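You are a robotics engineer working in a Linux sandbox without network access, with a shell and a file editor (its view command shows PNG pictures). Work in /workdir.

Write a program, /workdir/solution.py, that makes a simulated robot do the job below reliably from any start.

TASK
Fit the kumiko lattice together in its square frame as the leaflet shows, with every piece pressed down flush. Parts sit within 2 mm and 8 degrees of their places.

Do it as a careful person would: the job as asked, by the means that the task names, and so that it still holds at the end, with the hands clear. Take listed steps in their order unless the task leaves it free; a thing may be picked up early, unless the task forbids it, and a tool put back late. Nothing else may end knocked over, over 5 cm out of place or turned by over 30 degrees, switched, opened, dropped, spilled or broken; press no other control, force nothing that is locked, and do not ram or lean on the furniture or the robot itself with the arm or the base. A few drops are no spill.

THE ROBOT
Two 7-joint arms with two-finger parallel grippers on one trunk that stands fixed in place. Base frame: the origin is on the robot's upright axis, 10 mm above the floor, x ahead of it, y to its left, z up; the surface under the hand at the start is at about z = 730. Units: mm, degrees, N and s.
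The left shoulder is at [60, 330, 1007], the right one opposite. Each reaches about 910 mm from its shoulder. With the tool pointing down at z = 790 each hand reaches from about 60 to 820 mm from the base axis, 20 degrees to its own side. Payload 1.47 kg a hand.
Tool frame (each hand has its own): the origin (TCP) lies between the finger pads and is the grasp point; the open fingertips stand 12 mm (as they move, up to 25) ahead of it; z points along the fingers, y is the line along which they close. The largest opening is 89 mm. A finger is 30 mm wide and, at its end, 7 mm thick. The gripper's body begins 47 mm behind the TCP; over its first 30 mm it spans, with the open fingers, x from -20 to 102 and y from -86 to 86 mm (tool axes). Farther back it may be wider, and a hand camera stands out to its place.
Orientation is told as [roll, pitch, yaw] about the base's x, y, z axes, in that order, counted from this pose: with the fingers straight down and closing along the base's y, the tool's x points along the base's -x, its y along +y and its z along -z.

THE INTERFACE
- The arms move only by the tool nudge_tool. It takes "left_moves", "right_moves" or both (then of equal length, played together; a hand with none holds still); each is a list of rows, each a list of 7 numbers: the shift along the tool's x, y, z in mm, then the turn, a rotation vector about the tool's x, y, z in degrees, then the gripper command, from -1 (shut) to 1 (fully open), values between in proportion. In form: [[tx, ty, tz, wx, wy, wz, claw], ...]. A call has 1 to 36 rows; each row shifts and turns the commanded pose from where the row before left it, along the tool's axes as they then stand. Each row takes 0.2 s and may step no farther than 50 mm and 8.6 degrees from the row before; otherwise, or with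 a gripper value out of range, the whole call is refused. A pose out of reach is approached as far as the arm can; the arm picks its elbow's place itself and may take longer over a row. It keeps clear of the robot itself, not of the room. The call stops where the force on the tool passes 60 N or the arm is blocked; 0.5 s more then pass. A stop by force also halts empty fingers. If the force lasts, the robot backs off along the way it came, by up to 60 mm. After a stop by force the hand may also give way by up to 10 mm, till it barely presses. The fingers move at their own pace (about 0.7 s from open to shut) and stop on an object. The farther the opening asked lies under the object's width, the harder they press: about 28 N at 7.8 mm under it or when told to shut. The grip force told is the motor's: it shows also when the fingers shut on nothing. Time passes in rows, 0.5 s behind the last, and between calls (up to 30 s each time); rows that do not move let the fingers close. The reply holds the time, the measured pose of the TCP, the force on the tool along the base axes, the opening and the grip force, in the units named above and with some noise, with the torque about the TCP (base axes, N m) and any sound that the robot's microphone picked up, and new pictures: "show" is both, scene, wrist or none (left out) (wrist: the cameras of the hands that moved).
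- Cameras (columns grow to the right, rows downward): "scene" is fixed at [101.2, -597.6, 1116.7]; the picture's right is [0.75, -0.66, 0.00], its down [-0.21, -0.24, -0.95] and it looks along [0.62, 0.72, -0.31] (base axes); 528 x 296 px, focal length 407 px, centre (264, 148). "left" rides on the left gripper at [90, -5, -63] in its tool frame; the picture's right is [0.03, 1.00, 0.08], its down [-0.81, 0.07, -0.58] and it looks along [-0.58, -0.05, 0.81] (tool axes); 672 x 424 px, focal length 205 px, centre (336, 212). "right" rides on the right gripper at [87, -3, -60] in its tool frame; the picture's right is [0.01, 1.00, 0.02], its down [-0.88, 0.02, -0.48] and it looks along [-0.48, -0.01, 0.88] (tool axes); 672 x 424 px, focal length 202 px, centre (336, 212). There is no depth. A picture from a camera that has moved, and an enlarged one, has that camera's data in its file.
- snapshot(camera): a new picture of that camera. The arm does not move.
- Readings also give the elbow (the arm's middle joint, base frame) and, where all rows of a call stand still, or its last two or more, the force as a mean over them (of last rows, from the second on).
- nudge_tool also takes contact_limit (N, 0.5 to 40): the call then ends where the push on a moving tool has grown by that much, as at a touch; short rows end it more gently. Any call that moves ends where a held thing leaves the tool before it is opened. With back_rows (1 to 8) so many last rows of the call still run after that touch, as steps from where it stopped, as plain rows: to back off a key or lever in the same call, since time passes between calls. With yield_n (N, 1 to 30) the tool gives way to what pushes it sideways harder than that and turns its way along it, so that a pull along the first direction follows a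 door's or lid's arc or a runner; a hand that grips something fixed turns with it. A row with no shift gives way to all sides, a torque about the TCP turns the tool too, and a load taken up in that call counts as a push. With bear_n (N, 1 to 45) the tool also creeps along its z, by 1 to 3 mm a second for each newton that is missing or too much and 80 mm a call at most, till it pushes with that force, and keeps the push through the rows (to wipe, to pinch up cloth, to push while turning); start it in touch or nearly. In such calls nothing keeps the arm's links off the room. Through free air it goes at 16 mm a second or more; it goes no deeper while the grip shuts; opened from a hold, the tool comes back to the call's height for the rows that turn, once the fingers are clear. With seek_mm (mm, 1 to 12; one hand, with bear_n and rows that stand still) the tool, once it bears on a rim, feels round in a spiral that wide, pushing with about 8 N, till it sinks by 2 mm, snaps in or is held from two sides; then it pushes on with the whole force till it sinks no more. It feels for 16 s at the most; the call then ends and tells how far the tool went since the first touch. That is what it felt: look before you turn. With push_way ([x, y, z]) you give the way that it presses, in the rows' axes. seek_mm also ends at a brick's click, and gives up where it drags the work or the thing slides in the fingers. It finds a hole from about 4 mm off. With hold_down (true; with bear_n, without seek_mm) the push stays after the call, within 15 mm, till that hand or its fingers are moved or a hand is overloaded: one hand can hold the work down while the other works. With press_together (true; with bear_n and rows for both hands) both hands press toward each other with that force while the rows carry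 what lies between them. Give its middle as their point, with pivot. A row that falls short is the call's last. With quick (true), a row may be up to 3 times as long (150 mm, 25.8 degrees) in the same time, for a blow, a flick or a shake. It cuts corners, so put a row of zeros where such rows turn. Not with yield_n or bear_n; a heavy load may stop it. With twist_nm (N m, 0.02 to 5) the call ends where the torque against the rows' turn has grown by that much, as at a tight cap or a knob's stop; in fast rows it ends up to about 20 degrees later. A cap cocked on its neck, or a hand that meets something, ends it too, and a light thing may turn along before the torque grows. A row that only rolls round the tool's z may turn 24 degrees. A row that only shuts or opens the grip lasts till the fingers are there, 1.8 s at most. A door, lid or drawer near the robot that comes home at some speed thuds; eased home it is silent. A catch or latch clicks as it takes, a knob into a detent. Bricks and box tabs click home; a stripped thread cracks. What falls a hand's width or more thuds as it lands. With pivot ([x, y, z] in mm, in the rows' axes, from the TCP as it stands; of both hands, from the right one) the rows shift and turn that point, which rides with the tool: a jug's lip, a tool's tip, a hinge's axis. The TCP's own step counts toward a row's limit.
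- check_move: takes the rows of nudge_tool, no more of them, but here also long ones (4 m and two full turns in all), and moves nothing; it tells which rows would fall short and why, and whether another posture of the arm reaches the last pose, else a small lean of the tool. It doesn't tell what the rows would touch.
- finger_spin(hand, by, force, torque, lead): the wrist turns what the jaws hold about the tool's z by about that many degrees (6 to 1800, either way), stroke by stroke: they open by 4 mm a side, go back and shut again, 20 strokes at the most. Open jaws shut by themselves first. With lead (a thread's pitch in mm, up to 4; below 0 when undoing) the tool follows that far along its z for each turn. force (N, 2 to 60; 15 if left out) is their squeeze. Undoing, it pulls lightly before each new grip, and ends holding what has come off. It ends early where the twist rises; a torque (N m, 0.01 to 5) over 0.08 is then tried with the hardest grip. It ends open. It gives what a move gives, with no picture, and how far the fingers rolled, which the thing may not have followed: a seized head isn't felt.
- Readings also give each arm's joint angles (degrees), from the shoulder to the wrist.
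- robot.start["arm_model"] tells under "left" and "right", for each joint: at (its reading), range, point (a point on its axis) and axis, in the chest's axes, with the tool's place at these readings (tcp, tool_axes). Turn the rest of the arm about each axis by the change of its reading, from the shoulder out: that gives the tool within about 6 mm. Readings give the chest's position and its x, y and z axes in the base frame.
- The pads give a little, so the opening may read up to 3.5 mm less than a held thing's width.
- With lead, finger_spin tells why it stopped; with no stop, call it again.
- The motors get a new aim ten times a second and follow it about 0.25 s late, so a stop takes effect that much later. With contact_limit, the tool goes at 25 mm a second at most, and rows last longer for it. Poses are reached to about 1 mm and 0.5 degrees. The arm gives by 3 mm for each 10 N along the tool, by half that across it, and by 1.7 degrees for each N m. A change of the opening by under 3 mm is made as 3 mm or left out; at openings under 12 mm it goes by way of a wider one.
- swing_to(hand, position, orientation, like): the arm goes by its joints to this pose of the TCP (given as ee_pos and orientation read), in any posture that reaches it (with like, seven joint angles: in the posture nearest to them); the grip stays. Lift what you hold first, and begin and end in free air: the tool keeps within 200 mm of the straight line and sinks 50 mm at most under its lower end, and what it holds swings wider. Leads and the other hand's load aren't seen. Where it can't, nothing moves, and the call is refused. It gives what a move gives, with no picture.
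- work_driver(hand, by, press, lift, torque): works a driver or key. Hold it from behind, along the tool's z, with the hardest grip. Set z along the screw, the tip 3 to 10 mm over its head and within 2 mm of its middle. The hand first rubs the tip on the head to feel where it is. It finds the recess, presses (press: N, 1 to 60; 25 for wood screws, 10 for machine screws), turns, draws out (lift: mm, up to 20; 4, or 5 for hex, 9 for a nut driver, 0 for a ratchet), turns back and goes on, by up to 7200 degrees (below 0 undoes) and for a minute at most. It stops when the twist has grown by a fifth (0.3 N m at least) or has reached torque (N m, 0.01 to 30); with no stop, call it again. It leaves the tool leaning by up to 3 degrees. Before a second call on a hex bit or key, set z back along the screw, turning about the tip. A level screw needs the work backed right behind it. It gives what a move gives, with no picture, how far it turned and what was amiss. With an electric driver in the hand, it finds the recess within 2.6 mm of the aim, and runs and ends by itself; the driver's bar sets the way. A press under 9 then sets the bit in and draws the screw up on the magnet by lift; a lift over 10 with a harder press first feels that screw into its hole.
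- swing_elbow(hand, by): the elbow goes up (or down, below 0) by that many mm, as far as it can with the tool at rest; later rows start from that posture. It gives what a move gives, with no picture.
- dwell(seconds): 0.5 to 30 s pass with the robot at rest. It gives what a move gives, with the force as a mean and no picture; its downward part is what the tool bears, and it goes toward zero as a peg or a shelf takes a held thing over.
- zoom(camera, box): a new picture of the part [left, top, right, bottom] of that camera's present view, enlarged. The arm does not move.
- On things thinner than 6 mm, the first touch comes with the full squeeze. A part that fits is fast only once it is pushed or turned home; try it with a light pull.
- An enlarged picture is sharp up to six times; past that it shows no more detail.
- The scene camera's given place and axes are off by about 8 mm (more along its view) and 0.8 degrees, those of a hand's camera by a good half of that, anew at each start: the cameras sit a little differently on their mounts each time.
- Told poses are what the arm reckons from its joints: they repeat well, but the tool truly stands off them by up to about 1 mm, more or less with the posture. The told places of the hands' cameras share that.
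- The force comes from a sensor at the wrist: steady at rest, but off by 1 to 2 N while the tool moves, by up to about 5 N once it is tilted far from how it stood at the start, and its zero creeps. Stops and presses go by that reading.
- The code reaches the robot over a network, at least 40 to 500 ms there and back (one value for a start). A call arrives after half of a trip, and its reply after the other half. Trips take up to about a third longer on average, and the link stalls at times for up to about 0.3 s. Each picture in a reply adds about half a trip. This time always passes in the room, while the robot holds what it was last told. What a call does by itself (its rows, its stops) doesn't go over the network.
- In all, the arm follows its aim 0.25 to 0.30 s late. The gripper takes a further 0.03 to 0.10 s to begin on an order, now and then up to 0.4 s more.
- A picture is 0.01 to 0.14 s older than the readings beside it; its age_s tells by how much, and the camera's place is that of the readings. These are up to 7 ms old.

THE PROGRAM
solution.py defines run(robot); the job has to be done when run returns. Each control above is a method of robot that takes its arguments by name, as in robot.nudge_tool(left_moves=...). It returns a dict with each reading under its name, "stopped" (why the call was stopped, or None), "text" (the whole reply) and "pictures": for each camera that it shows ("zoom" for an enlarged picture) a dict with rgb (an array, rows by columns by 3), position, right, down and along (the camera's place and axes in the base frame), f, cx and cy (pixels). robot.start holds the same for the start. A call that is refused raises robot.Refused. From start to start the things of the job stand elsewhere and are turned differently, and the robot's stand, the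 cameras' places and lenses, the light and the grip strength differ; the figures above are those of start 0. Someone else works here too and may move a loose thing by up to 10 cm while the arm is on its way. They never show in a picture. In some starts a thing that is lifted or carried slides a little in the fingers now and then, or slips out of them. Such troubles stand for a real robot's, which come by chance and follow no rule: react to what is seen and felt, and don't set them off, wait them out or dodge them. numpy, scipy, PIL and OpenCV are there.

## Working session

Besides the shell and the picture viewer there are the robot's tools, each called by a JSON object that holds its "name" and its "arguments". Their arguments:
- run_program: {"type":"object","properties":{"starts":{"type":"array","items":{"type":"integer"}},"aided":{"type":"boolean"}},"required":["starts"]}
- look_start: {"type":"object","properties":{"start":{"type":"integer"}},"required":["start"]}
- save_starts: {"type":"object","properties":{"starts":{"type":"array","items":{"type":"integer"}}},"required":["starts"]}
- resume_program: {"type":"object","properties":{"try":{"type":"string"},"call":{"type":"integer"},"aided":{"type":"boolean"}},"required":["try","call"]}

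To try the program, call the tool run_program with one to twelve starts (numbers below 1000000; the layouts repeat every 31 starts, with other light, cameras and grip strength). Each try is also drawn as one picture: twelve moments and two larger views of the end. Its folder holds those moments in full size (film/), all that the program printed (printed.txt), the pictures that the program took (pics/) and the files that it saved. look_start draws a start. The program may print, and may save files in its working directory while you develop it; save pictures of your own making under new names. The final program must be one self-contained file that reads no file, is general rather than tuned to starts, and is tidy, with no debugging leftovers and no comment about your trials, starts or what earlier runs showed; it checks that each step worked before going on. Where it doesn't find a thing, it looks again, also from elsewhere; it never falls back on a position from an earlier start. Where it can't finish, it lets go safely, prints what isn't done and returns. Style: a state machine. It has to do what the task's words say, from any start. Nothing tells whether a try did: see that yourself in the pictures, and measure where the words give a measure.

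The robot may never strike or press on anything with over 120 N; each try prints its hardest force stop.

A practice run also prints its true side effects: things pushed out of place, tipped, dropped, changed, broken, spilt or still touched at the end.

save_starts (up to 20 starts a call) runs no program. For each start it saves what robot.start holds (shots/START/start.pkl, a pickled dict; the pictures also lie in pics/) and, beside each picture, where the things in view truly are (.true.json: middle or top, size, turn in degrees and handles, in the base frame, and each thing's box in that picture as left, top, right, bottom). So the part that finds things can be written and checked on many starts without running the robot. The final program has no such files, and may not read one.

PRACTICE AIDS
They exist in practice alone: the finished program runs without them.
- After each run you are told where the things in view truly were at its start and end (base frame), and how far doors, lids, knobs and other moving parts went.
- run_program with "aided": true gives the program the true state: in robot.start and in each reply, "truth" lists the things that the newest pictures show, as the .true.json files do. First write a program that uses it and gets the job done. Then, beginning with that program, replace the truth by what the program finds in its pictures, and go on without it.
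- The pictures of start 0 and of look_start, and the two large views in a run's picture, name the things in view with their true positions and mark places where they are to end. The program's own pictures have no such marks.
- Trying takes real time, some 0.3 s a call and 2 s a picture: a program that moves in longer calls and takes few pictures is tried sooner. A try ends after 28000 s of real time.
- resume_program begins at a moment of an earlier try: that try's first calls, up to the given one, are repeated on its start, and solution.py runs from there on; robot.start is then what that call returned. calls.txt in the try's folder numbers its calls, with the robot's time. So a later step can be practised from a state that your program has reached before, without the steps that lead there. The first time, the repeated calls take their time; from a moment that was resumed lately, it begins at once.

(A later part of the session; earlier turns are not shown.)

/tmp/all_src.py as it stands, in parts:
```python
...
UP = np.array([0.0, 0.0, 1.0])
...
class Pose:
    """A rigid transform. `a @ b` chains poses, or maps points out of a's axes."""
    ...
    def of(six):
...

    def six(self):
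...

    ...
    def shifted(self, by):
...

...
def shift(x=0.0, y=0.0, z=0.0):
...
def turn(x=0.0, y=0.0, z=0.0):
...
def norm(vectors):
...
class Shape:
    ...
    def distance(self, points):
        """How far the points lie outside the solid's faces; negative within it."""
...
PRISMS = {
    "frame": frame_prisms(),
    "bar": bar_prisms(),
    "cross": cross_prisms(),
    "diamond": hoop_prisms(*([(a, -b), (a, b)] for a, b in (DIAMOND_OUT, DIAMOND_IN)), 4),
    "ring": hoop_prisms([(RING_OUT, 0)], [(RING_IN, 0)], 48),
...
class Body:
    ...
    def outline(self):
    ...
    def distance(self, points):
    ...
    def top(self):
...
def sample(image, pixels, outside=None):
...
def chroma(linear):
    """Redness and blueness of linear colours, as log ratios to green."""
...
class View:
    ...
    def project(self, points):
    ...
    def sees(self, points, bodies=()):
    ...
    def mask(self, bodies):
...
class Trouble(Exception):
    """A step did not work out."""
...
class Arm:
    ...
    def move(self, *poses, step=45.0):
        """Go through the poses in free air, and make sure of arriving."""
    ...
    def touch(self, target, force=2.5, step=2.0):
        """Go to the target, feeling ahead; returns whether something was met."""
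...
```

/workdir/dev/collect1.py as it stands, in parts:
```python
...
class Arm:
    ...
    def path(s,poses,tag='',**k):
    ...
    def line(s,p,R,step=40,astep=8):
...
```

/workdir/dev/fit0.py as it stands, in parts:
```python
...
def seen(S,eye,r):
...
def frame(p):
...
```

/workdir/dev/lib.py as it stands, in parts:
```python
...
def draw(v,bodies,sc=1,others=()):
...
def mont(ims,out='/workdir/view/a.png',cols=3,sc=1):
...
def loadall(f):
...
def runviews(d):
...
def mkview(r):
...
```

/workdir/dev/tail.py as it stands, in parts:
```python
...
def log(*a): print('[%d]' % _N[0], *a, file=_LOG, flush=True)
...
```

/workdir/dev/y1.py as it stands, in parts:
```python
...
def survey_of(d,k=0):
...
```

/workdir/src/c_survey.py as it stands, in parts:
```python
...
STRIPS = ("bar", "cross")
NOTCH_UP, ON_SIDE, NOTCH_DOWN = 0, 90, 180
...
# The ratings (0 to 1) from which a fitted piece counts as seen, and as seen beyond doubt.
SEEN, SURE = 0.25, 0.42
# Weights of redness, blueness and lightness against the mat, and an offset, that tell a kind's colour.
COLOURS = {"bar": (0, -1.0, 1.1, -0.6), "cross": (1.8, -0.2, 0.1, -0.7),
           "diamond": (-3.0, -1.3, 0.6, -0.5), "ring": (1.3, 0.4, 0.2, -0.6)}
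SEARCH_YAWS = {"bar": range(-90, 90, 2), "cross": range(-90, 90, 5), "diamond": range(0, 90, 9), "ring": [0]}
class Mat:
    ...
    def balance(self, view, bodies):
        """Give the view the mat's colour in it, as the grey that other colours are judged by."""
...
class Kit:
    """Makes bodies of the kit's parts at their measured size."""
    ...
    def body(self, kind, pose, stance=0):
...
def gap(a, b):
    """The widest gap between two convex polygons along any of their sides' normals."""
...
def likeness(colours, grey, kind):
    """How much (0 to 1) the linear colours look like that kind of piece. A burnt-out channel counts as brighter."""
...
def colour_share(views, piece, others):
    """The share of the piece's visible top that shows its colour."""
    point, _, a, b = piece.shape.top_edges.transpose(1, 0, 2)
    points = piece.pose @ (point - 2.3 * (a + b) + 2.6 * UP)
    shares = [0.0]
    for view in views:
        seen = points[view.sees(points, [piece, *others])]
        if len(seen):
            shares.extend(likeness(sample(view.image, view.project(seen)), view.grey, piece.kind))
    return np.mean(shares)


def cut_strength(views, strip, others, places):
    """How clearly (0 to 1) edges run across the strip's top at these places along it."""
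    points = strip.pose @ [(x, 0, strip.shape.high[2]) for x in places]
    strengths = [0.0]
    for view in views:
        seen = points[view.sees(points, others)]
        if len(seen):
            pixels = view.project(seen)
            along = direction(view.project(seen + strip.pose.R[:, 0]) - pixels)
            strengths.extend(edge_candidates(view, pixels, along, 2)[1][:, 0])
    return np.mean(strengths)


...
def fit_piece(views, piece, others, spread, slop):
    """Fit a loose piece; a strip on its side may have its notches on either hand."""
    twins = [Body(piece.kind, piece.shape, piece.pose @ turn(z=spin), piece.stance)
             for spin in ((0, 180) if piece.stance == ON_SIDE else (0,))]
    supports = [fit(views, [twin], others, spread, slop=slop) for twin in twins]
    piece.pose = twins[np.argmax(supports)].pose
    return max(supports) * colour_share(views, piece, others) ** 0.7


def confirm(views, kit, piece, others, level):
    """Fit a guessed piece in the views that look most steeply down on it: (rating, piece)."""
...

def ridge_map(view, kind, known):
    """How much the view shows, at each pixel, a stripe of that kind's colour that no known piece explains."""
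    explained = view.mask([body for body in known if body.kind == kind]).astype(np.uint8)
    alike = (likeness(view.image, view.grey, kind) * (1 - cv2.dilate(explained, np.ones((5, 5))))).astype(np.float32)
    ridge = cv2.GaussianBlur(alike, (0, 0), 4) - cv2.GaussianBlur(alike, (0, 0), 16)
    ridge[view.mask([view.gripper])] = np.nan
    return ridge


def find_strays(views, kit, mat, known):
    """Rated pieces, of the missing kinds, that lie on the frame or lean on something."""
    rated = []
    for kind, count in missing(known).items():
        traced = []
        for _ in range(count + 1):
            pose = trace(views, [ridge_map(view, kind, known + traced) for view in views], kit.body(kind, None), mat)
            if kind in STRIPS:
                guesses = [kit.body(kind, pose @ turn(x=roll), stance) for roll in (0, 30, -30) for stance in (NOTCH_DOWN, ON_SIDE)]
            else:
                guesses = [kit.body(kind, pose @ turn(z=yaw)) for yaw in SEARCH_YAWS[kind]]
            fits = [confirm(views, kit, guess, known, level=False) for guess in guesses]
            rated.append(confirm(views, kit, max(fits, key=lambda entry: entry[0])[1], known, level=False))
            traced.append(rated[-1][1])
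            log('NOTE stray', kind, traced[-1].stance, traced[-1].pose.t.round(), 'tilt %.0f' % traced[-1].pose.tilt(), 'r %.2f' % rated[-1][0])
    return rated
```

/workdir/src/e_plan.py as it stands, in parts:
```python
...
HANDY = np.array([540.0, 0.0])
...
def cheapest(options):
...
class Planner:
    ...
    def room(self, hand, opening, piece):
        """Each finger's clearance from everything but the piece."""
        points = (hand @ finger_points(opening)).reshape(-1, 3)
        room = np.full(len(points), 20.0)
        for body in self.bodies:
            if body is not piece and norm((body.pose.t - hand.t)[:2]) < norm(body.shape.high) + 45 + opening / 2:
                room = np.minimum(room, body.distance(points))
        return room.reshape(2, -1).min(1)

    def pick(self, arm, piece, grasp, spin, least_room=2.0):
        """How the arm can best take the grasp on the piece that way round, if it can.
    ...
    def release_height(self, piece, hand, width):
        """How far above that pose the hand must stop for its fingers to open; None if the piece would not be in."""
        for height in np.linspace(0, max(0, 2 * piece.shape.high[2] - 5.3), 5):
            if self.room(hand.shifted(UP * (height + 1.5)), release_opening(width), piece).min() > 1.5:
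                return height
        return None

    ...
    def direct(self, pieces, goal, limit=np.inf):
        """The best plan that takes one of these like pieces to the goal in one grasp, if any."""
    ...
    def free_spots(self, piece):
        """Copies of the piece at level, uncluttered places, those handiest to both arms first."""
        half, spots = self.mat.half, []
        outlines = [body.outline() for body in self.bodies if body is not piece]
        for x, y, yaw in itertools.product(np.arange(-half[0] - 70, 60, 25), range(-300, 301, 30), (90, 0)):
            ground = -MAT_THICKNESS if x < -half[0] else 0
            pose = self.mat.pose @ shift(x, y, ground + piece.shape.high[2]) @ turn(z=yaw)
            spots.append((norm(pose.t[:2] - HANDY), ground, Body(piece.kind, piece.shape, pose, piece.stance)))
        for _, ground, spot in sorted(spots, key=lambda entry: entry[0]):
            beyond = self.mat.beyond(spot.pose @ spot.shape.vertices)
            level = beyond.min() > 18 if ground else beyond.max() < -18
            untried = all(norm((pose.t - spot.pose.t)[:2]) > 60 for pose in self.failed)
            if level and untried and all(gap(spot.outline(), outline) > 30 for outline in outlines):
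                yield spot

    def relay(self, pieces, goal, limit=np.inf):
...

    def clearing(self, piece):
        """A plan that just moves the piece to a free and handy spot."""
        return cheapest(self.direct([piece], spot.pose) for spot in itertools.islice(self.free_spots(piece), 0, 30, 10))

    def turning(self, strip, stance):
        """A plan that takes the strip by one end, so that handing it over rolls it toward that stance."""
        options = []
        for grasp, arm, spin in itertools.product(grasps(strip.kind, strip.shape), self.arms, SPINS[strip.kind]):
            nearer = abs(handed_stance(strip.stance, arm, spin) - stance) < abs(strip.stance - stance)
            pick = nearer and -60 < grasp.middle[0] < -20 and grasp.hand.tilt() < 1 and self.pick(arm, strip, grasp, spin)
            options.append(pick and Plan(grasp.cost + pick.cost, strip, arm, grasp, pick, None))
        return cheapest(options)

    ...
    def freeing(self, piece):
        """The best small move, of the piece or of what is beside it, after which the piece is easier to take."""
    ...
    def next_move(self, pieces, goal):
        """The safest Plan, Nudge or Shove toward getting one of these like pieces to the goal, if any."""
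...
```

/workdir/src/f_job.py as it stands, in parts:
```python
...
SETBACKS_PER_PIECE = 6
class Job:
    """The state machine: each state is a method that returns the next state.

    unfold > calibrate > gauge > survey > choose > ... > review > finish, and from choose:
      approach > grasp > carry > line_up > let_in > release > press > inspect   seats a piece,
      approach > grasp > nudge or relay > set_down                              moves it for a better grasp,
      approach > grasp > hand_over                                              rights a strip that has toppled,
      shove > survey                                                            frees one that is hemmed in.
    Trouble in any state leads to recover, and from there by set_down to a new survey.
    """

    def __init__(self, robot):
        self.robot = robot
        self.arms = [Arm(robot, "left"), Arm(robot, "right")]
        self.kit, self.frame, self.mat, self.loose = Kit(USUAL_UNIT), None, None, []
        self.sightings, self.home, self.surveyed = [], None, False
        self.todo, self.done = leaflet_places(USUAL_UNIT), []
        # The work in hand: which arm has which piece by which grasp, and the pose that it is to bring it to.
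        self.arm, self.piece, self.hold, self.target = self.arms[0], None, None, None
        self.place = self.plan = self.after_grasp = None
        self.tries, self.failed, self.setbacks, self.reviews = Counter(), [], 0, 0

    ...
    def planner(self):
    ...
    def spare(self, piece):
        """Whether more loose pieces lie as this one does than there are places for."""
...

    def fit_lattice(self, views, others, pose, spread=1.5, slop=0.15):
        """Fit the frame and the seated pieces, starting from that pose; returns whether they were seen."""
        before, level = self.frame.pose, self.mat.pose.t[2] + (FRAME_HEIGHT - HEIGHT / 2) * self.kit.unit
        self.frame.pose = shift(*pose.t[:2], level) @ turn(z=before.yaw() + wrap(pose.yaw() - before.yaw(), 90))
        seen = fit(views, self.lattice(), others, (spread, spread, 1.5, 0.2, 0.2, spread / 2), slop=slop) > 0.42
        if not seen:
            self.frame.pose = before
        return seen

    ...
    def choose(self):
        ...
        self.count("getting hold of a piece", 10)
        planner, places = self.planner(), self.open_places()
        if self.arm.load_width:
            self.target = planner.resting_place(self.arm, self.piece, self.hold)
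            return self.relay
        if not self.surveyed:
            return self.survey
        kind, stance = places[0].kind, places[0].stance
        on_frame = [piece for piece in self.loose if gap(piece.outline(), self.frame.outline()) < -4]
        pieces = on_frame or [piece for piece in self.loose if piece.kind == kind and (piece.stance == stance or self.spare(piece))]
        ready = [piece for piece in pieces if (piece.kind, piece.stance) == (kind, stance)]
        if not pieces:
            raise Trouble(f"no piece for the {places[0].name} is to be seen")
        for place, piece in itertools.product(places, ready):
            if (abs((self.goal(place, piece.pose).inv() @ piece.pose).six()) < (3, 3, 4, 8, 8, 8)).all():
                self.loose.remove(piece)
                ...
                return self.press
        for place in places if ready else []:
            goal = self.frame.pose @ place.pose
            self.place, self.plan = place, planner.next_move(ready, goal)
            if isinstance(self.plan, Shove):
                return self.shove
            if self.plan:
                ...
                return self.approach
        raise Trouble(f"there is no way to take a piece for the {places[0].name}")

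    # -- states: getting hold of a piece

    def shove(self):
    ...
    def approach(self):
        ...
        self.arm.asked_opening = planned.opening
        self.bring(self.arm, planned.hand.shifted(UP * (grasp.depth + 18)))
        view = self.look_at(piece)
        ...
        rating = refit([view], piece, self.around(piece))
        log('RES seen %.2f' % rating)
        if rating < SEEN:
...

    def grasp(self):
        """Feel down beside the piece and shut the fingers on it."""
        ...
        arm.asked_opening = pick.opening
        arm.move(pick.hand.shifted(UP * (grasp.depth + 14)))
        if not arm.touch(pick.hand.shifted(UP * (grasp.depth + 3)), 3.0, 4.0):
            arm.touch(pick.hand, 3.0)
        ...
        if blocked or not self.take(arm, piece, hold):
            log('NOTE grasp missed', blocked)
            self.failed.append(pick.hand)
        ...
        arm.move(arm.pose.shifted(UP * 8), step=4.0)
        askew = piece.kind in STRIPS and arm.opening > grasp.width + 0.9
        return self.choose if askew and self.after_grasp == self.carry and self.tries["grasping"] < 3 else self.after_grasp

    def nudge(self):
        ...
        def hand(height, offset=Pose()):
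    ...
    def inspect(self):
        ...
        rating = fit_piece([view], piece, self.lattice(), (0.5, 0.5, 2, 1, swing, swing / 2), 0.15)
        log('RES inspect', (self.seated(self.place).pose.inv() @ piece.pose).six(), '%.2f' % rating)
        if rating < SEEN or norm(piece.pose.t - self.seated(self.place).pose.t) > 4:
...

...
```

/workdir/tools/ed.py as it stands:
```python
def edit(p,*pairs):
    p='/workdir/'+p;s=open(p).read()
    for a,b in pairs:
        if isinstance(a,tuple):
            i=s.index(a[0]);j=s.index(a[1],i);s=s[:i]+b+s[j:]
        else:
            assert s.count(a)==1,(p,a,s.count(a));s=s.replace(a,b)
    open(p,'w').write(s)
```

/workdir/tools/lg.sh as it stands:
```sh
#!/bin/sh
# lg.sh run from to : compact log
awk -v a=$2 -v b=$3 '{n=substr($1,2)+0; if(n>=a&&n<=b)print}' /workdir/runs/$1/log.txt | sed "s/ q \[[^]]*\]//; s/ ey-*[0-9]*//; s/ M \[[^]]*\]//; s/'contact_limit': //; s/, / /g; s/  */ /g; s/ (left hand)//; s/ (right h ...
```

```bash
cd /workdir && cat > tools/rec.py <<'E'
# story of each recovery: rec.py BATCH
import sys,glob,re
for d in sorted(sum((glob.glob(f'/workdir/runs/{a}*') for a in sys.argv[1:]),[])):
    print('==',d[-3:]);on=False;o=[]
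    for l in open(d+'/log.txt'):
        n,_,t=l.strip().partition('] ');n=n[1:]
        if 'TROUBLE' in t and not on: on=True;o=[]
        if not on: continue
        a=None
        if t.startswith('TROUBLE'): a='{%s %s}'%(n,t[8:].replace('the piece ','').replace('there is ','')[:14])
        elif t.startswith('found'): a='f'+t.split()[1]
        elif t.startswith('NOTE stray') and float(t.split()[-1])>.2: a='<%s>'%re.sub(r'\s+',' ',t[11:].replace('.]',']').replace('. ',' '))
        elif t.startswith('plan'): a='%s:%s@%s'%(n,t[5:].split(' op')[0].replace(' ',''),','.join(str(int(float(x))) for x in t.split('at [')[1].split()[:3]))
        elif t.startswith('RES seen'): a='v'+t.split()[-1][1:]
        elif t.startswith('NOTE grasp'): a='MISS'+t.split()[-1][0]
        elif t.startswith('STATE') and t.split()[1] in ('hand_over','relay','nudge','shove','press','carry','tip','tilt'): a=t.split()[1]
        if a: o.append(a)
        if t.startswith('RES inspect') or t.startswith('END'): on=False;print(' ',' '.join(o)[:430])
E
python tools/rec.py 020
```

```text
== 249
  {94 slipped out of} f16 117:Ll0d16m-8c1.6@659,150,752 v.80 carry press
  {244 slipped out of} f12 267:Rl0d16m0c2.3@708,-283,752 v.62 carry press
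  {335 slipped out of} f10 358:Rl15d16m-3c2.0@742,-172,752 v.72 carry press
  {424 slipped out of} f8 447:Rl29d16m-14c3.9@584,-216,752 v.84 carry press
  {482 slipped out of} f7 505:Ll0d5m-30c5.4@626,-139,746 v.72 hand_over relay f7 546:Ll10d16m12c3.0@441,0,743 v.54 carry press
  {629 grasping did n} f6 652:Rl0d5m0c1.7@441,0,737 v.81 relay 666:Rl0d5m-24c2.3@416,30,737 v.75 668:Rl0d5m0c1.7@416,30,737 v.80 relay 680:Rl0d5m-24c2.3@416,30,737 v.76 682:Rl0d5m0c1.7@415,30,737 v.80 relay 694:Rl0d5m-24c2.3@416,30,737 v.73 696:Rl0d5m0c1.7@416,30,737 v.80 relay 708:Rl0d5m-24c2.3@416,30,737 v.74 {710 grasping did n} f6 733:Rl0d5m0c1.7@416,30,737 v.78 relay 747:Rl0d5m-24c2.2@591,-179,746 v.77 749:Ll0d5m-30c3.9@592
  {927 slipped out of} f5 950:Ll29d16m1c3.8@617,359,752 v.73 carry press
== 250
  {89 slipped out of} f15 f15 <bar 0 [581 1 775] tilt 6 r 0.84> 136:Rl0d14m13c1.6@581,1,775 v.82 carry press
  {209 slipped out of} f14 232:Rl0d6m-57c2.3@617,153,751 v.00 {236 is not where i} f14 259:Ll0d6m0c1.6@689,216,750 v.77 relay 271:Rl0d6m0c1.4@411,12,741 v.85 relay 285:Rl0d6m-42c1.8@411,102,741 v.84 287:Ll0d6m-42c2.3@411,102,742 v.83 hand_over relay f14 330:Rl0d14m0c1.1@411,13,746 v.82 carry press
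  {425 slipped out of} f10 f10 <cross 90 [616 -83 773] tilt 20 r 0.64> 472:Ll0d4m-29c6.5@616,-83,772 v.74 474:Rl0d4m-8c5.1@615,-82,772 v.76 relay 488:Rl36d14m1c3.5@746,-232,755 v.69 carry press
  {575 slipped out of} f9 f9 <cross 90 [512 -61 778] tilt 3 r 0.70> 622:Rl10d4m27c8.1@511,-60,777 v.70 relay 636:Rl0d4m0c1.9@386,12,740 v.78 relay 648:Ll0d4m0c1.9@411,12,740 v.28 relay 662:Ll0d4m-21c2.4@561,162,749 v.68 664:Ll0d4m-21c2.5@560,162,750 v.79 hand_over relay f10 705:Ll10d14m8c2.2@411,11,746 v.16 {707 is not where i} f10 730:Ll10d14m8c2.6@411,11,746 v.68 carry press
  {771 slipped out of} f7 f7 <cross 90 [ 618 -158 766] tilt 27 r 0.73> <cross 180 [ 543 -249 757] tilt 4 r 0.43> 818:Rl0d4m-8c2.3@617,-158,766 v.77 relay 832:Ll15d14m-3c3.6@558,-165,755 v.68 carry press
  {869 slipped out of} f6 f6 <cross 180 [ 561 -180 747] tilt 66 r 0.22> <cross 90 [706 -16 773] tilt 22 r 0.22> 916:Rl0d4m0c1.9@564,-211,749 v.48 MISST 923:Rl0d4m15c2.3@564,-212,750 v.49 relay 935:Rl0d4m0c1.9@411,10,740 v.77 relay 947:Ll0d4m-21c2.4@411,-107,740 v.50 951:Rl0d4m-21c2.7@412,-108,740 v.51 hand_over relay f6 f6 <cross 180 [537 132 757] tilt 4 r 0.45> <cross 90 [706 -16 772] tilt 22 r 0.25> 1018:Rl15d14m-3c3.2@537,132
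  {1111 no way to take} f5 f5 <cross 180 [535 133 757] tilt 4 r 0.40> <cross 90 [706 -18 770] tilt 2 r 0.35> {1157 no way to take} f5 f5 <cross 180 [535 133 757] tilt 5 r 0.38> 1203:Ll10d14m7c2.9@535,133,757 v.54 carry press
  {1227 no piece for t} f5 f5 <cross 90 [706 -15 770] tilt 3 r 0.32> {1274 no way to take} f5 f5 <cross 90 [706 -17 772] tilt 23 r 0.27> {1320 no way to take} f5 f5 <cross 90 [706 -17 772] tilt 21 r 0.30> {1366 no way to take} f5 f5 <cross 90 [706 -18 771] tilt 4 r 0.34> {1412 no way to take} f5 f5 <cross 90 [706 -16 770] tilt 4 r 0.33> {1456 no way to take} f5 f5 <cross 90 [706 -17 771] tilt 4 r 0.37> {1500 no way to take}
== 252
  {59 slipped out of} f16 f16 <bar 0 [661 -51 785] tilt 6 r 0.82> 106:Rl0d16m0c1.5@661,-50,785 v.81 carry press
  {209 slipped out of} f14 232:Ll8d16m-9c1.8@657,126,762 v.82 carry press
  {301 slipped out of} f12 324:Rl0d16m0c1.5@740,-365,762 v.72 328:Rl8d16m-2c1.7@740,-365,762 v.73 carry press
  {365 slipped out of} f10 f10 <cross 0 [ 642 -162 793] tilt 0 r 0.72> <cross 90 [813 164 791] tilt 56 r 0.30> 412:Rl8d16m-2c2.7@642,-162,792 v.61 carry press
  {464 slipped out of} f9 f9 <cross 90 [ 585 -155 787] tilt 1 r 0.76> 511:Rl8d5m6c5.5@584,-155,787 v.75 relay 525:Ll0d5m0c1.7@435,-12,747 v.75 529:Ll0d5m-25c2.3@436,-13,747 v.74 hand_over relay f10 570:Rl0d16m12c1.9@435,-11,753 v.70 carry press
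  {609 slipped out of} f8 f8 <cross 90 [ 676 -111 788] tilt 12 r 0.71> <cross 90 [813 165 790] tilt 53 r 0.31> {656 no way to take} f8 f8 <cross 90 [ 676 -111 787] tilt 1 r 0.76> <cross 180 [814 178 764] tilt 23 r 0.45> 702:Rl8d5m-30c8.3@676,-111,786 v.72 relay 716:Rl22d16m-12c3.8@572,-333,762 v.76 carry press
  {749 slipped out of} f7 f7 <cross 90 [ 657 -170 788] tilt 3 r 0.73> <cross 90 [815 163 783] tilt 53 r 0.31> {796 no way to take} f7 f7 <cross 90 [ 657 -170 788] tilt 2 r 0.75> <cross 90 [817 169 774] tilt 35 r 0.33> {842 no way to take} f7 f7 <cross 90 [ 657 -170 788] tilt 2 r 0.74> {888 no way to take} f7 f7 <cross 90 [ 657 -170 787] tilt 3 r 0.75> {934 no way to take} f7 f7 <cross 90 [ 657 -170 787] tilt 3 r 0.75> {981 no wa
== 254
  {61 slipped out of} f16 f16 <bar 90 [678 81 789] tilt 12 r 0.79> 108:Ll0d8m15c2.2@678,80,788 v.74 relay 120:Ll0d8m-49c1.7@448,-127,751 v.74 123:Rl0d8m-49c2.0@449,-127,752 v.76 hand_over relay f17 166:Ll8d16m-1c1.8@448,-128,756 v.78 carry press
  {296 slipped out of} f12 f12 <cross 0 [734 -0 786] tilt 23 r 0.75> 343:Ll8d16m10c4.4@733,0,785 v.59 MISST 349:Ll22d16m-15c4.9@732,0,786 v.58 MISST 356:Ll22d16m0c5.9@733,-1,786 v.63 MISST 363:Ll8d16m10c6.1@732,0,786 v.49 carry press
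  {459 slipped out of} f11 482:Rl8d16m3c2.3@735,-166,765 v.69 carry press
  {604 slipped out of} f8 f8 <cross 90 [724 14 784] tilt 20 r 0.63> <cross 180 [844 235 794] tilt 55 r 0.21> 651:Rl15d5m-33c8.5@724,14,784 v.66 relay 665:Ll36d16m-16c4.3@631,-250,765 v.76 carry press
  {769 is not where i} f7 792:Ll15d16m-11c3.1@474,-68,756 v.67 carry press
  {815 no way to take} f6 {838 no way to take} f6 {860 no way to take} f6 {882 no way to take} f6 {904 no way to take} f6 {926 no way to take} f6 {948 no way to take}
```

```bash
cd /workdir && cat dev/v.py; grep -E "plan|STATE (relay|set_down|hand)" runs/020_start254/log.txt | awk '{n=substr($1,2)+0; if(n>=651&&n<=815)print}' | cut -c1-130; tools/lg.sh 020_start254 659 664 | grep -v STATE; tools/lg.sh 020_start250 966 973 | grep -v STATE; cd dev; python v.py 020_start250 0.66 3 236 651 707 949 918 1020
```

```text
# v.py RUN scale cols n1 n2 ... : views with the fitted bodies drawn
from lib import *
d='/workdir/runs/'+sys.argv[1];sc=float(sys.argv[2]);cols=int(sys.argv[3]);R={r['n']:r for r in runviews(d)};F=loadall(d+'/fits.pkl');ims=[]
for a in sys.argv[4:]:
    n=abs(int(a));v=mkview(R[n]);B=[]
    for f in F:
        if n in f['views'] and int(a)>0: k=Kit(f['unit']);B+=[k.body(x[0],Pose.of(x[2]),x[1]) for x in f['after']]
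    ims.append(draw(v,B)[::-1,::-1])
mont(ims,cols=cols,sc=sc)
[651] plan R l15 d5 m-33 c8.5 op 25.7 at [724.3  14.  784.4  14.2  14.7 -44.2]
[660] STATE relay far left upper cross piece
[662] STATE set_down far left upper cross piece
[665] plan L l36 d16 m-16 c4.3 op 16.2 at [ 631.9 -250.8  765.6    0.    -0.   -11. ]
[678] held vs plan [ 0.41  0.45 -0.68  0.01 -0.02 -0.07] off [ 0.02  0.84 23.86  0.14  0.26 -0.06]
[690] plan R l15 d16 m-11 c3.2 op 16.2 at [ 612.6 -291.6  765.4   -0.    -0.   -18.2]
[703] held vs plan [ 1.23 -0.84  1.03 -0.08  0.03 -0.29] off [-1.02 -1.83 24.26  0.25 -0.27 -0.32]
[726] plan R l0 d5 m-25 c2.3 op 28.0 at [453.6 172.1 750.5   0.    0.   -1. ]
[733] STATE hand_over far right upper cross piece
[740] STATE relay far right upper cross piece
[744] STATE set_down far right upper cross piece
[767] plan L l10 d16 m12 c3.0 op 16.2 at [474.7 -68.4 756.4   0.1  -0.1 -90.6]
[792] plan L l15 d16 m-11 c3.1 op 16.2 at [474.9 -68.6 756.3   0.   -0.1 -90.5]
[803] held vs plan [-0.18  0.09 -0.62  0.1  -0.23 -0.  ] off [ 1.63  1.24 24.4  -0.   -0.16  0.11]
[659] . r 2 t 1716.2 [705.1 28.8 819.4] [-7.2 -2.6 134.0] F [0.1 0.7 -0.5] op 19.2 g 27.6 
[660] . r 3 t 1717.7 [705.2 28.6 827.7] [-7.2 -2.6 134.0] F [0.2 0.7 -0.4] op 19.2 g 27.4 
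[661] . r 17 t 1722.2 [421.0 172.8 800.3] [-0.2 15.6 178.8] F [0.3 1.0 0.1] op 19.2 g 28.6 
[662] . r 4 {2.5} t 1724.0 [422.1 172.3 788.2] [0.0 14.8 179.3] F [0.5 1.0 0.0] op 19.2 g 27.6 
[663] . r 13 {2.5} t 1726.5 [422.3 172.6 777.6] [0.0 14.9 179.3] F [0.6 1.1 0.4] op 19.2 g 27.5 S 8: TOUCH; 
[664] . r 2 t 1728.1 [422.1 172.5 777.4] [0.0 14.9 178.8] F [0.4 1.1 0.0] op 23.2 g 0.0 
[966] . r 2 t 2103.0 [539.3 -17.4 846.1] [-45.5 0.1 179.6] F [1.1 0.4 0.7] op 20.8 g 0.0 
[967] . r 6 t 2104.8 [539.5 -81.5 909.2] [-45.4 0.2 179.9] F [1.2 0.5 0.8] op 20.8 g 0.1 
[968] . r 13 t 2108.0 [519.5 -219.7 980.6] [0.0 -0.2 180.0] F [1.0 0.7 0.6] op 20.8 g 0.1 
[969] . r swing 0 t 2110.4 [410.1 -350.3 1000.4] [0.2 -0.1 -179.8] F [0.8 0.8 0.8] op 20.8 g 0.0 
[970] . l 12 t 2113.4 [562.7 133.2 799.0] [0.0 0.0 -180.0] F [-0.2 0.3 -0.6] op 6.4 g 27.1 
[971] . l 4 {2.5} t 2114.8 [563.3 132.7 785.6] [0.0 0.0 -180.0] F [-0.2 0.2 -0.7] op 6.4 g 27.6 
[972] . l 13 {2.5} t 2117.1 [563.3 132.5 773.8] [0.0 0.0 -180.0] F [-0.4 0.0 0.3] op 6.4 g 27.7 S 9: TOUCH; 
[973] . l 2 t 2118.2 [563.3 132.5 773.7] [0.0 0.0 -180.0] F [-0.3 0.0 -0.7] op 12.8 g 0.1 Traceback (most recent call last):
  File "/workdir/dev/v.py", line 5, in <module>
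    n=abs(int(a));v=mkview(R[n]);B=[]
                           ~^^^
KeyError: 651
```

View /workdir/view/a.png

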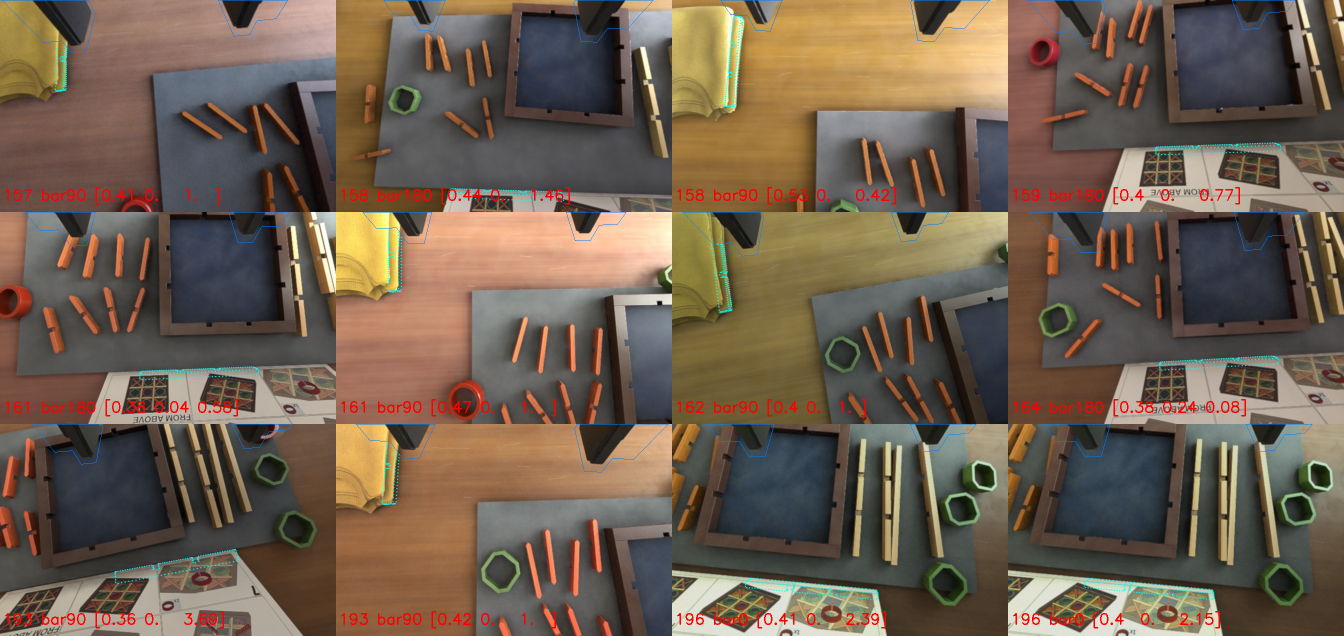

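```bash
cd /workdir/dev && cat > v.py <<'E'
# v.py RUN scale cols n1 n2 [RUN2 n..] : views with the fitted bodies drawn (negative n: bare)
from lib import *
sc=float(sys.argv[2]);cols=int(sys.argv[3]);ims=[]
for a in sys.argv[1:2]+sys.argv[4:]:
    if 'start' in a: d='/workdir/runs/'+a;R={r['n']:r for r in runviews(d)};F=loadall(d+'/fits.pkl');continue
    n=min(R,key=lambda k:abs(k-abs(int(a))));v=mkview(R[n]);B=[]
    for f in F:
        if n in f['views'] and int(a)>0: k=Kit(f['unit']);B+=[k.body(x[0],Pose.of(x[2]),x[1]) for x in f['after']]
    im=np.ascontiguousarray(draw(v,B)[::-1,::-1]);cv2.putText(im,f'{d[-3:]} {n}',(5,25),0,.9,(0,0,255),2);ims.append(im)
mont(ims,cols=cols,sc=sc)
E
python v.py 020_start250 0.62 3 236 651 707 949 918 -1232 020_start254 769 692 -822
```

```text
(no output)
```

View /workdir/view/a.png

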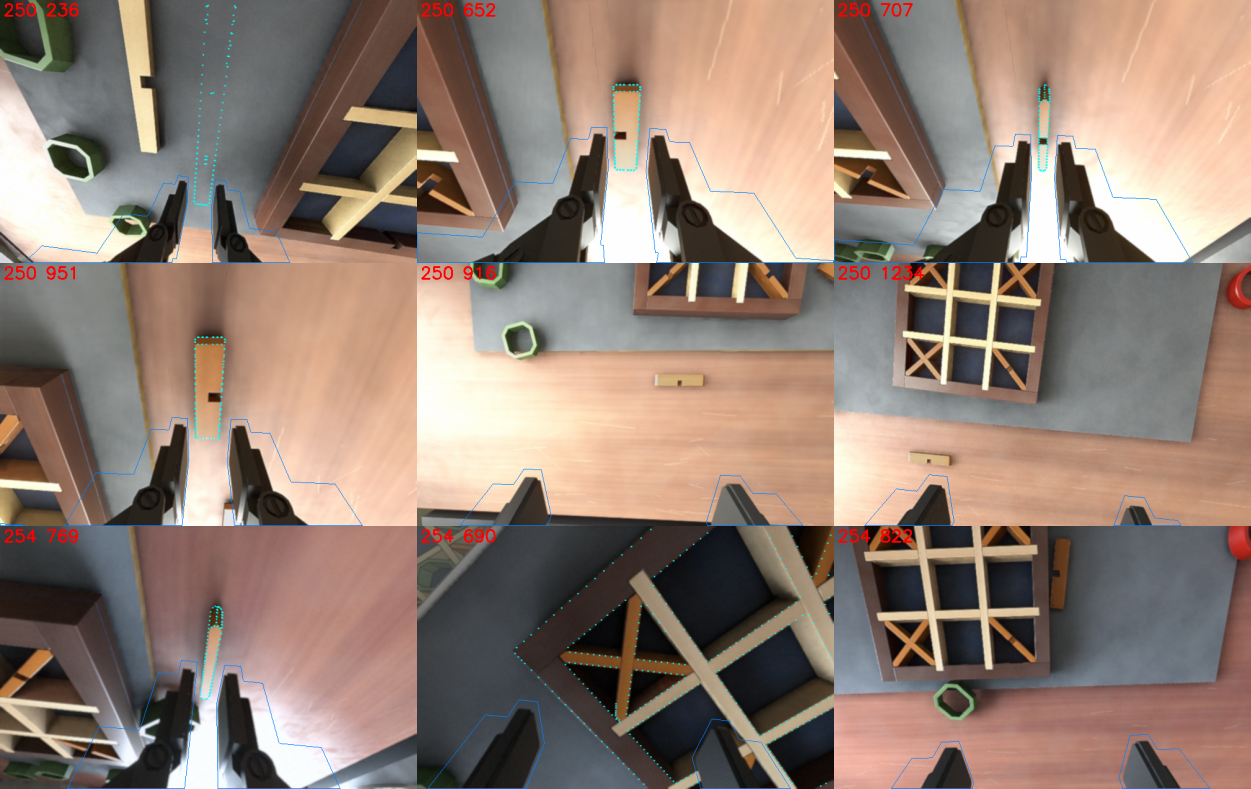

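```bash
cd /workdir/dev && cat > z5.py <<'E'
# colour samples of piece tops from fitted views
from y1 import *
out=[]
def tint(v,pts):
    c=sample(v.image,v.project(pts));c=c+4*(c-.85).clip(0)
    return np.c_[chroma(c)-chroma(v.grey),np.log((c[:,1]+.002)/v.grey[1])]
for d in sys.argv[2:]:
    try: kit,fr,mat,V=survey_of(d)
    except Exception: continue
    R={r['n']:r for r in runviews(d)};F=loadall(d+'/fits.pkl');seen=set()
    if '020_start250' in d: F+=[dict(who='x',views=[n for n in R if 1227<n<1275],after=[('cross',90,(shift(386,43,740.7)@turn(z=-90)).six())],others=[])]
    for f in F:
        if f['who'] not in ('refit','fit_lattice','x'): continue
        for n in f['views']:
            if (n,f['who']) in seen: continue
            seen.add((n,f['who']));v=mat.balance(mkview(R[n]),[fr]);B=[kit.body(x[0],Pose.of(x[2]),x[1]) for x in f['after']]
            for b in B:
                p,_,a,c=b.shape.top_edges.transpose(1,0,2);P=b.pose@(p-2.3*(a+c)+2.6*UP);P=P[v.sees(P,B)]
                if len(P)>8: out.append((list(PRISMS).index(b.kind),int(d[-3:]),n,f['who']=='x',*np.median(tint(v,P),0)))
np.save(sys.argv[1],np.array(out))
E
D=$(ls -d /workdir/runs/01[489]_* /workdir/runs/020_* | grep -v 155); (python z5.py /tmp/c1.npy $(echo "$D" | head -14) & sleep 2; python z5.py /tmp/c2.npy $(echo "$D" | tail -n +15); wait); python - <<'E'
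import numpy as np,cv2
X=np.r_[np.load('/tmp/c1.npy'),np.load('/tmp/c2.npy')];np.save('/workdir/dev/colours.npy',X);print(len(X))
im=np.full((480,1200,3),255,np.uint8);C=[(60,60,60),(200,150,0),(0,140,255),(0,170,0),(200,0,200)]
for k,(i,j,sj,oj) in enumerate(((4,5,150,130),(4,6,80,250))):
    for g in np.arange(-1,3.1,.5): cv2.line(im,(int(600*k+150+150*g),0),(int(600*k+150+150*g),480),(200,)*3 if g else (0,0,0))
    for g in np.arange(-3,3.1,.5): cv2.line(im,(600*k,int(oj-sj*g)),(600*k+600,int(oj-sj*g)),(200,)*3 if g else (0,0,0))
    for x in np.random.default_rng(0).permutation(X): cv2.circle(im,(int(600*k+150+150*x[i]),int(oj-sj*x[j])),1,C[int(x[0])],-1)
    for x in X[X[:,3]>0]: cv2.circle(im,(int(600*k+150+150*x[i]),int(oj-sj*x[j])),4,(0,0,255),1)
cv2.imwrite('/workdir/view/a.png',im)
E
```

```text
10565
```

View /workdir/view/a.png

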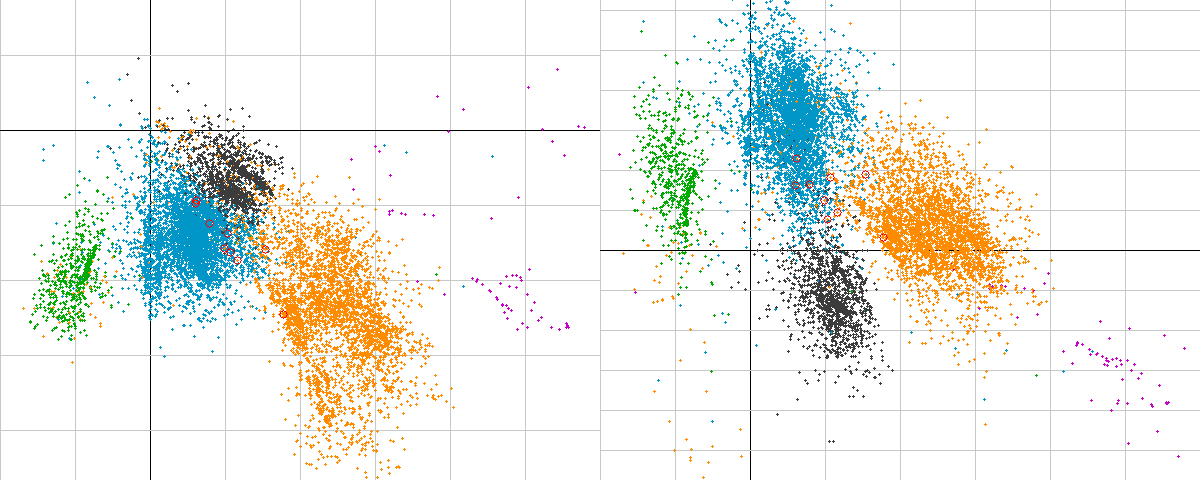

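```bash
cd /workdir && tools/lg.sh 020_start249 666 682 | grep -E "plan|fit"; tools/lg.sh 020_start254 343 349 | grep -v STATE;  tools/lg.sh 020_start250 916 923 | grep -v -E "STATE|stray|found"
```

```text
[666] plan R l0 d5 m-24 c2.3 op 27.7 at [416. 30.2 737.4 0. 0. 90. ]
[668] fit refit cross 1 moved [-0.16 -0.55 0.41 -0. -0.03 -0.32] sup 0.66
[668] fit refit cross 1 moved [ 0.15 0.52 0.44 -0. 0.03 -0.34] sup 0.76
[668] fit refit cross 1 moved [-0.01 -0.62 1.19 -0.52 -0.79 -0.37] sup 0.70
[668] fit refit cross 1 moved [ 0.04 0.57 0.89 0.45 0.5 -0.36] sup 0.78
[668] plan R l0 d5 m0 c1.7 op 27.7 at [416.5 30. 737.9 0. 0. -90.3]
[670] fit refit cross 1 moved [-0.13 0.29 0.09 0.04 0.03 0.01] sup 0.81
[670] fit refit cross 1 moved [ 0.12 -0.31 0.12 -0.02 -0.04 0.03] sup 0.72
[670] fit refit cross 1 moved [-0.13 0.27 0.1 1.23 0.09 0.01] sup 0.83
[670] fit refit cross 1 moved [ 0.24 -0.31 0.31 -0.66 -0.25 0. ] sup 0.73
[680] plan R l0 d5 m-24 c2.3 op 27.7 at [416. 30.2 737.4 0. 0. 90. ]
[682] fit refit cross 1 moved [-0.15 0.39 0.34 -0.05 -0.05 -0.13] sup 0.67
[682] fit refit cross 1 moved [ 0.15 -0.43 0.36 0.06 0.06 -0.12] sup 0.77
[682] fit refit cross 1 moved [-0.1 0.4 0.67 -1.44 -0.44 -0.19] sup 0.72
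[682] fit refit cross 1 moved [ 0.1 -0.42 0.6 1.5 0.36 -0.18] sup 0.82
[682] plan R l0 d5 m0 c1.7 op 27.7 at [415.5 30. 737.8 0.1 -0. -90.1]
[343] fit fit_lattice frame 5 moved [-0.1 -0.24 -0.31 0.05 0.05 0.02] sup 0.75
[343] found 12 [('d' 0 0.56) ('c' 180 0.55) ('d' 0 0.54)] [('c' 90 0.18) ('c' 90 0.17)]
[343] NOTE stray cross 0 [734. -0. 786.] tilt 23 r 0.75
[343] NOTE stray cross 180 [840. 236. 807.] tilt 60 r 0.17
[343] plan L l8 d16 m10 c4.4 op 12.3 at [733.6 -0. 785.7 -12.4 -19.9 44. ]
[344] . l 14 t 931.5 [731.6 6.6 840.2] [19.7 20.6 -130.3] F [-1.0 -0.5 1.4] op 12.5 g 0.2 
[345] fit refit cross 1 moved [-1. 0.01 0.1 -0. -0.02 -0.25] sup 0.59
[345] fit refit cross 1 moved [-0.44 0.02 0.94 0.02 -0.82 -0.33] sup 0.63
[345] RES seen 0.59
[346] . l 2 t 933.6 [729.9 5.0 837.0] [19.7 21.6 -130.3] F [-0.5 -0.6 1.5] op 12.5 g 0.0 
[347] . l 3 {3.0} t 935.1 [730.3 4.6 825.6] [19.6 21.6 -130.8] F [-0.9 -0.6 1.6] op 12.5 g 0.0 
[348] . l 10 {3.0} t 936.7 [730.0 4.9 822.9] [19.6 21.6 -130.8] F [-1.0 -0.4 1.8] op 12.5 g 0.0 S 3: TOUCH; 
[348] NOTE grasp missed True
[349] . l 4 t 938.4 [730.2 5.0 843.5] [19.7 21.5 -130.8] F [-0.4 -0.5 0.8] op 12.5 g 0.0 
[349] plan L l22 d16 m-15 c4.9 op 13.1 at [732.9 -0.3 786.5 -12. -20.7 43.8]
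[916] fit fit_lattice frame 10 moved [ 0.07 0.06 0.2 0.11 0.03 -0.02] sup 0.77
[916] plan R l0 d4 m0 c1.9 op 25.6 at [ 564.6 -211.9 749.9 -0. -0. -179.8]
[917] . l 11 t 2015.6 [520.7 219.8 978.9] [0.0 -0.2 179.9] F [-0.1 0.3 -0.3] op 88.8 g 0.0 
[918] . l swing 0 t 2017.1 [409.4 349.9 1000.3] [0.1 0.2 179.8] F [0.0 0.1 -0.4] op 88.8 g 0.1 
[919] . r 12 t 2020.5 [564.4 -211.6 795.4] [0.0 0.0 -179.7] F [0.9 0.7 0.7] op 26.0 g 0.0 
[920] fit refit cross 1 moved [ 0.33 0.28 0.28 -0.01 0. -0.04] sup 0.49
[920] fit refit cross 1 moved [-0.36 -0.32 0.15 0. -0.03 0. ] sup 0.44
[920] fit refit cross 1 moved [-0.71 0.19 1.51 0.01 0.92 -0.02] sup 0.57
[920] fit refit cross 1 moved [ 0.74 -0.22 1.5 -0.16 -1.04 -0. ] sup 0.51
[920] RES seen 0.48
[921] . r 2 t 2021.6 [564.7 -212.7 793.2] [0.0 0.0 -179.8] F [0.6 0.7 0.7] op 26.0 g 0.1 
[922] . r 3 {3.0} t 2023.1 [563.9 -211.3 783.5] [0.0 0.0 -179.7] F [1.0 0.5 1.9] op 26.0 g 0.1 S 3: TOUCH; 
[922] NOTE grasp missed True
[923] . r 2 t 2024.1 [564.2 -211.4 792.0] [0.0 0.0 -179.7] F [0.8 0.6 0.6] op 26.0 g 0.1 
[923] plan R l0 d4 m15 c2.3 op 25.6 at [ 564.3 -212.2 750.1 0. 0. -179.8]
```

```bash
cd /workdir
python - <<'E'
import sys;sys.path.insert(0,'tools')
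from ed import edit
edit('src/c_survey.py',
('"cross": (1.8, -0.2, 0.1, -0.7)','"cross": (1.5, -0.6, 0.2, -0.92)'),
(('''    """The share of the piece's visible top''','''def cut_strength'''),'''    """The share of the piece's visible top that shows its colour, in the view with the least glare."""
    point, _, a, b = piece.shape.top_edges.transpose(1, 0, 2)
    points = piece.pose @ (point - 2.3 * (a + b) + 2.6 * UP)
    shares = [0.0]
    for view in views:
        seen = points[view.sees(points, [piece, *others])]
        if len(seen):
            shares.append(likeness(sample(view.image, view.project(seen)), view.grey, piece.kind).mean())
    return max(shares)


'''),
('colour_share(views, piece, others) ** 0.7','colour_share(views, piece, others) ** 0.6'),
('''            rated.append(confirm(views, kit, max(fits, key=lambda entry: entry[0])[1], known, level=False))
            traced.append(rated[-1][1])
''','''            rating, stray = confirm(views, kit, max(fits, key=lambda entry: entry[0])[1], known, level=False)
            rated.append((rating - STRAY_DISCOUNT, stray))
            traced.append(stray)
'''),
("'r %.2f' % rated[-1][0]","'r %.2f' % rating"),
('''SEEN, SURE = 0.25, 0.42
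''','''SEEN, SURE = 0.25, 0.42
# A piece that may lie at any tilt fits by chance more easily.
STRAY_DISCOUNT = 0.18
'''),
('ridge[view.mask([view.gripper])] = np.nan','ridge[view.mask([view.gripper])] = np.nan'),
('''def ridge_map(view, kind, known):
    """How much the view shows, at each pixel, a stripe of that kind's colour that no known piece explains."""
    explained = view.mask([body for body in known if body.kind == kind]).astype(np.uint8)''','''def ridge_map(view, kind, known):
    """How much the view shows, at each pixel, a stripe of that kind's colour that nothing known explains."""
    explained = view.mask([body for body in known if body.kind in (kind, "leaflet")]).astype(np.uint8)'''),
('ridge_map(view, kind, known + traced)','ridge_map(view, kind, [mat.leaflet, *known, *traced])'))
edit('src/e_plan.py',
('''        """Each finger's clearance from everything but the piece."""''','''        """Each finger's clearance from everything but the piece. Height over a thing counts fourfold."""'''),
('room = np.minimum(room, body.distance(points))','room = np.minimum(room, np.maximum(body.distance(points), 4 * (points[:, 2] - body.top())))'),
('hand.shifted(UP * (height + 1.5))','hand.shifted(UP * (height + 0.4))'),
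('''        """Copies of the piece at level, uncluttered places, those handiest to both arms first."""''','''        """Copies of the piece at level, uncluttered places; first those on the mat and handy to both arms."""'''),
('spots.append((norm(pose.t[:2] - HANDY), ground,','spots.append((norm(pose.t[:2] - HANDY) + 100 * (ground < 0), ground,'),
('''            if level and untried and all(gap(spot.outline(), outline) > 30 for outline in outlines):
                yield spot''','''            if level and untried and all(gap(spot.outline(), outline) > 30 for outline in outlines):
                if spot.stance != ON_SIDE or self.turning(spot, NOTCH_UP) and self.turning(spot, NOTCH_DOWN):
                    yield spot'''),
(('''    def clearing(self, piece):''','''    def turning('''),'''    def clearing(self, piece):
        """A move that gets the piece to a free and handy spot, or nearer to that."""
        best = cheapest(self.direct([piece], spot.pose) for spot in itertools.islice(self.free_spots(piece), 0, 30, 10))
        return best or self.freeing(piece)

'''))
edit('src/f_job.py',
(('''        on_frame = [piece''','''        ready = '''),'''        pieces = [piece for piece in self.loose if piece.kind == kind and (piece.stance == stance or self.spare(piece))]
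        if self.setbacks < SETBACKS_PER_PIECE / 2:
            pieces = [piece for piece in self.loose if gap(piece.outline(), self.frame.outline()) < -4] or pieces
'''),
(('''            goal = self.frame.pose @ place.pose
            self.place, self.plan''','''        raise Trouble(f"there is no way'''),'''            self.place, self.plan = place, planner.next_move(ready, self.frame.pose @ place.pose)
            if self.plan:
                return self.begin
        for piece in sorted((piece for piece in pieces if piece not in ready), key=lambda piece: piece.stance != ON_SIDE):
            self.plan = piece.kind == kind and planner.turning(piece, stance) or planner.clearing(piece)
            if self.plan:
                return self.begin
'''),
('''    # -- states: getting hold of a piece
''','''    def begin(self):
        """Start on the plan that was chosen."""
        return self.shove if isinstance(self.plan, Shove) else self.approach

    # -- states: getting hold of a piece
'''),
('''        askew = piece.kind in STRIPS and arm.opening > grasp.width + 0.9
        return self.choose if askew and self.after_grasp == self.carry and self.tries["grasping"] < 3 else self.after_grasp
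''','''        if not self.target:
            return self.hand_over
        if self.frame.distance(self.target.t[None] - UP * 12)[0] > 0:
            return self.nudge if isinstance(self.plan, Nudge) else self.relay
        askew = piece.kind in STRIPS and arm.opening > grasp.width + 0.9
        return self.choose if askew and self.tries["grasping"] < 3 else self.carry
'''),
('self.place = self.plan = self.after_grasp = None','self.place = self.plan = None'),
('''        arm.move(pick.hand.shifted(UP * (grasp.depth + 14)))
        if not arm.touch(pick.hand.shifted(UP * (grasp.depth + 3)), 3.0, 4.0):''','''        up = piece.pose.R[:, 2]
        arm.move(pick.hand.shifted(up * (grasp.depth + 14)))
        if not arm.touch(pick.hand.shifted(up * (grasp.depth + 3)), 3.0, 4.0):'''),
('planned.hand.shifted(UP * (grasp.depth + 18))','planned.hand.shifted(piece.pose.R[:, 2] * (grasp.depth + 18))'))
E
grep -n "Plan(\|Nudge\|_replace(" src/e_plan.py src/f_job.py
```

```text
src/e_plan.py:11:Nudge = namedtuple("Nudge", Plan._fields)
src/e_plan.py:161:                    best = Plan(limit, piece, arm, grasp, pick, target)
src/e_plan.py:186:                return first._replace(cost=first.cost + second.cost)
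src/e_plan.py:208:            options.append(pick and Plan(grasp.cost + pick.cost, strip, arm, grasp, pick, None))
src/e_plan.py:218:                best = Plan(limit, piece, arm, grasp, pick, None)
src/e_plan.py:257:        return best and best._replace(cost=best.cost + SHOVE_COSTS[body.kind])
src/e_plan.py:265:            return Nudge(*pinch._replace(cost=cost, target=target))
src/e_plan.py:282:                    options.append(move and move._replace(cost=move.cost + after.cost + distance / 100))
src/e_plan.py:286:        """The safest Plan, Nudge or Shove toward getting one of these like pieces to the goal, if any."""
src/f_job.py:288:        self.plan = self.plan._replace(pick=pick)
src/f_job.py:300:        hold = grasp._replace(hand=grasp.hand @ shift(short[0], 0, short[2]))
src/f_job.py:312:            return self.nudge if isinstance(self.plan, Nudge) else self.relay
src/f_job.py:375:        self.hold, self.target = self.hold._replace(hand=piece.pose.inv() @ arm.pose), self.goal(self.place, piece.pose)
```

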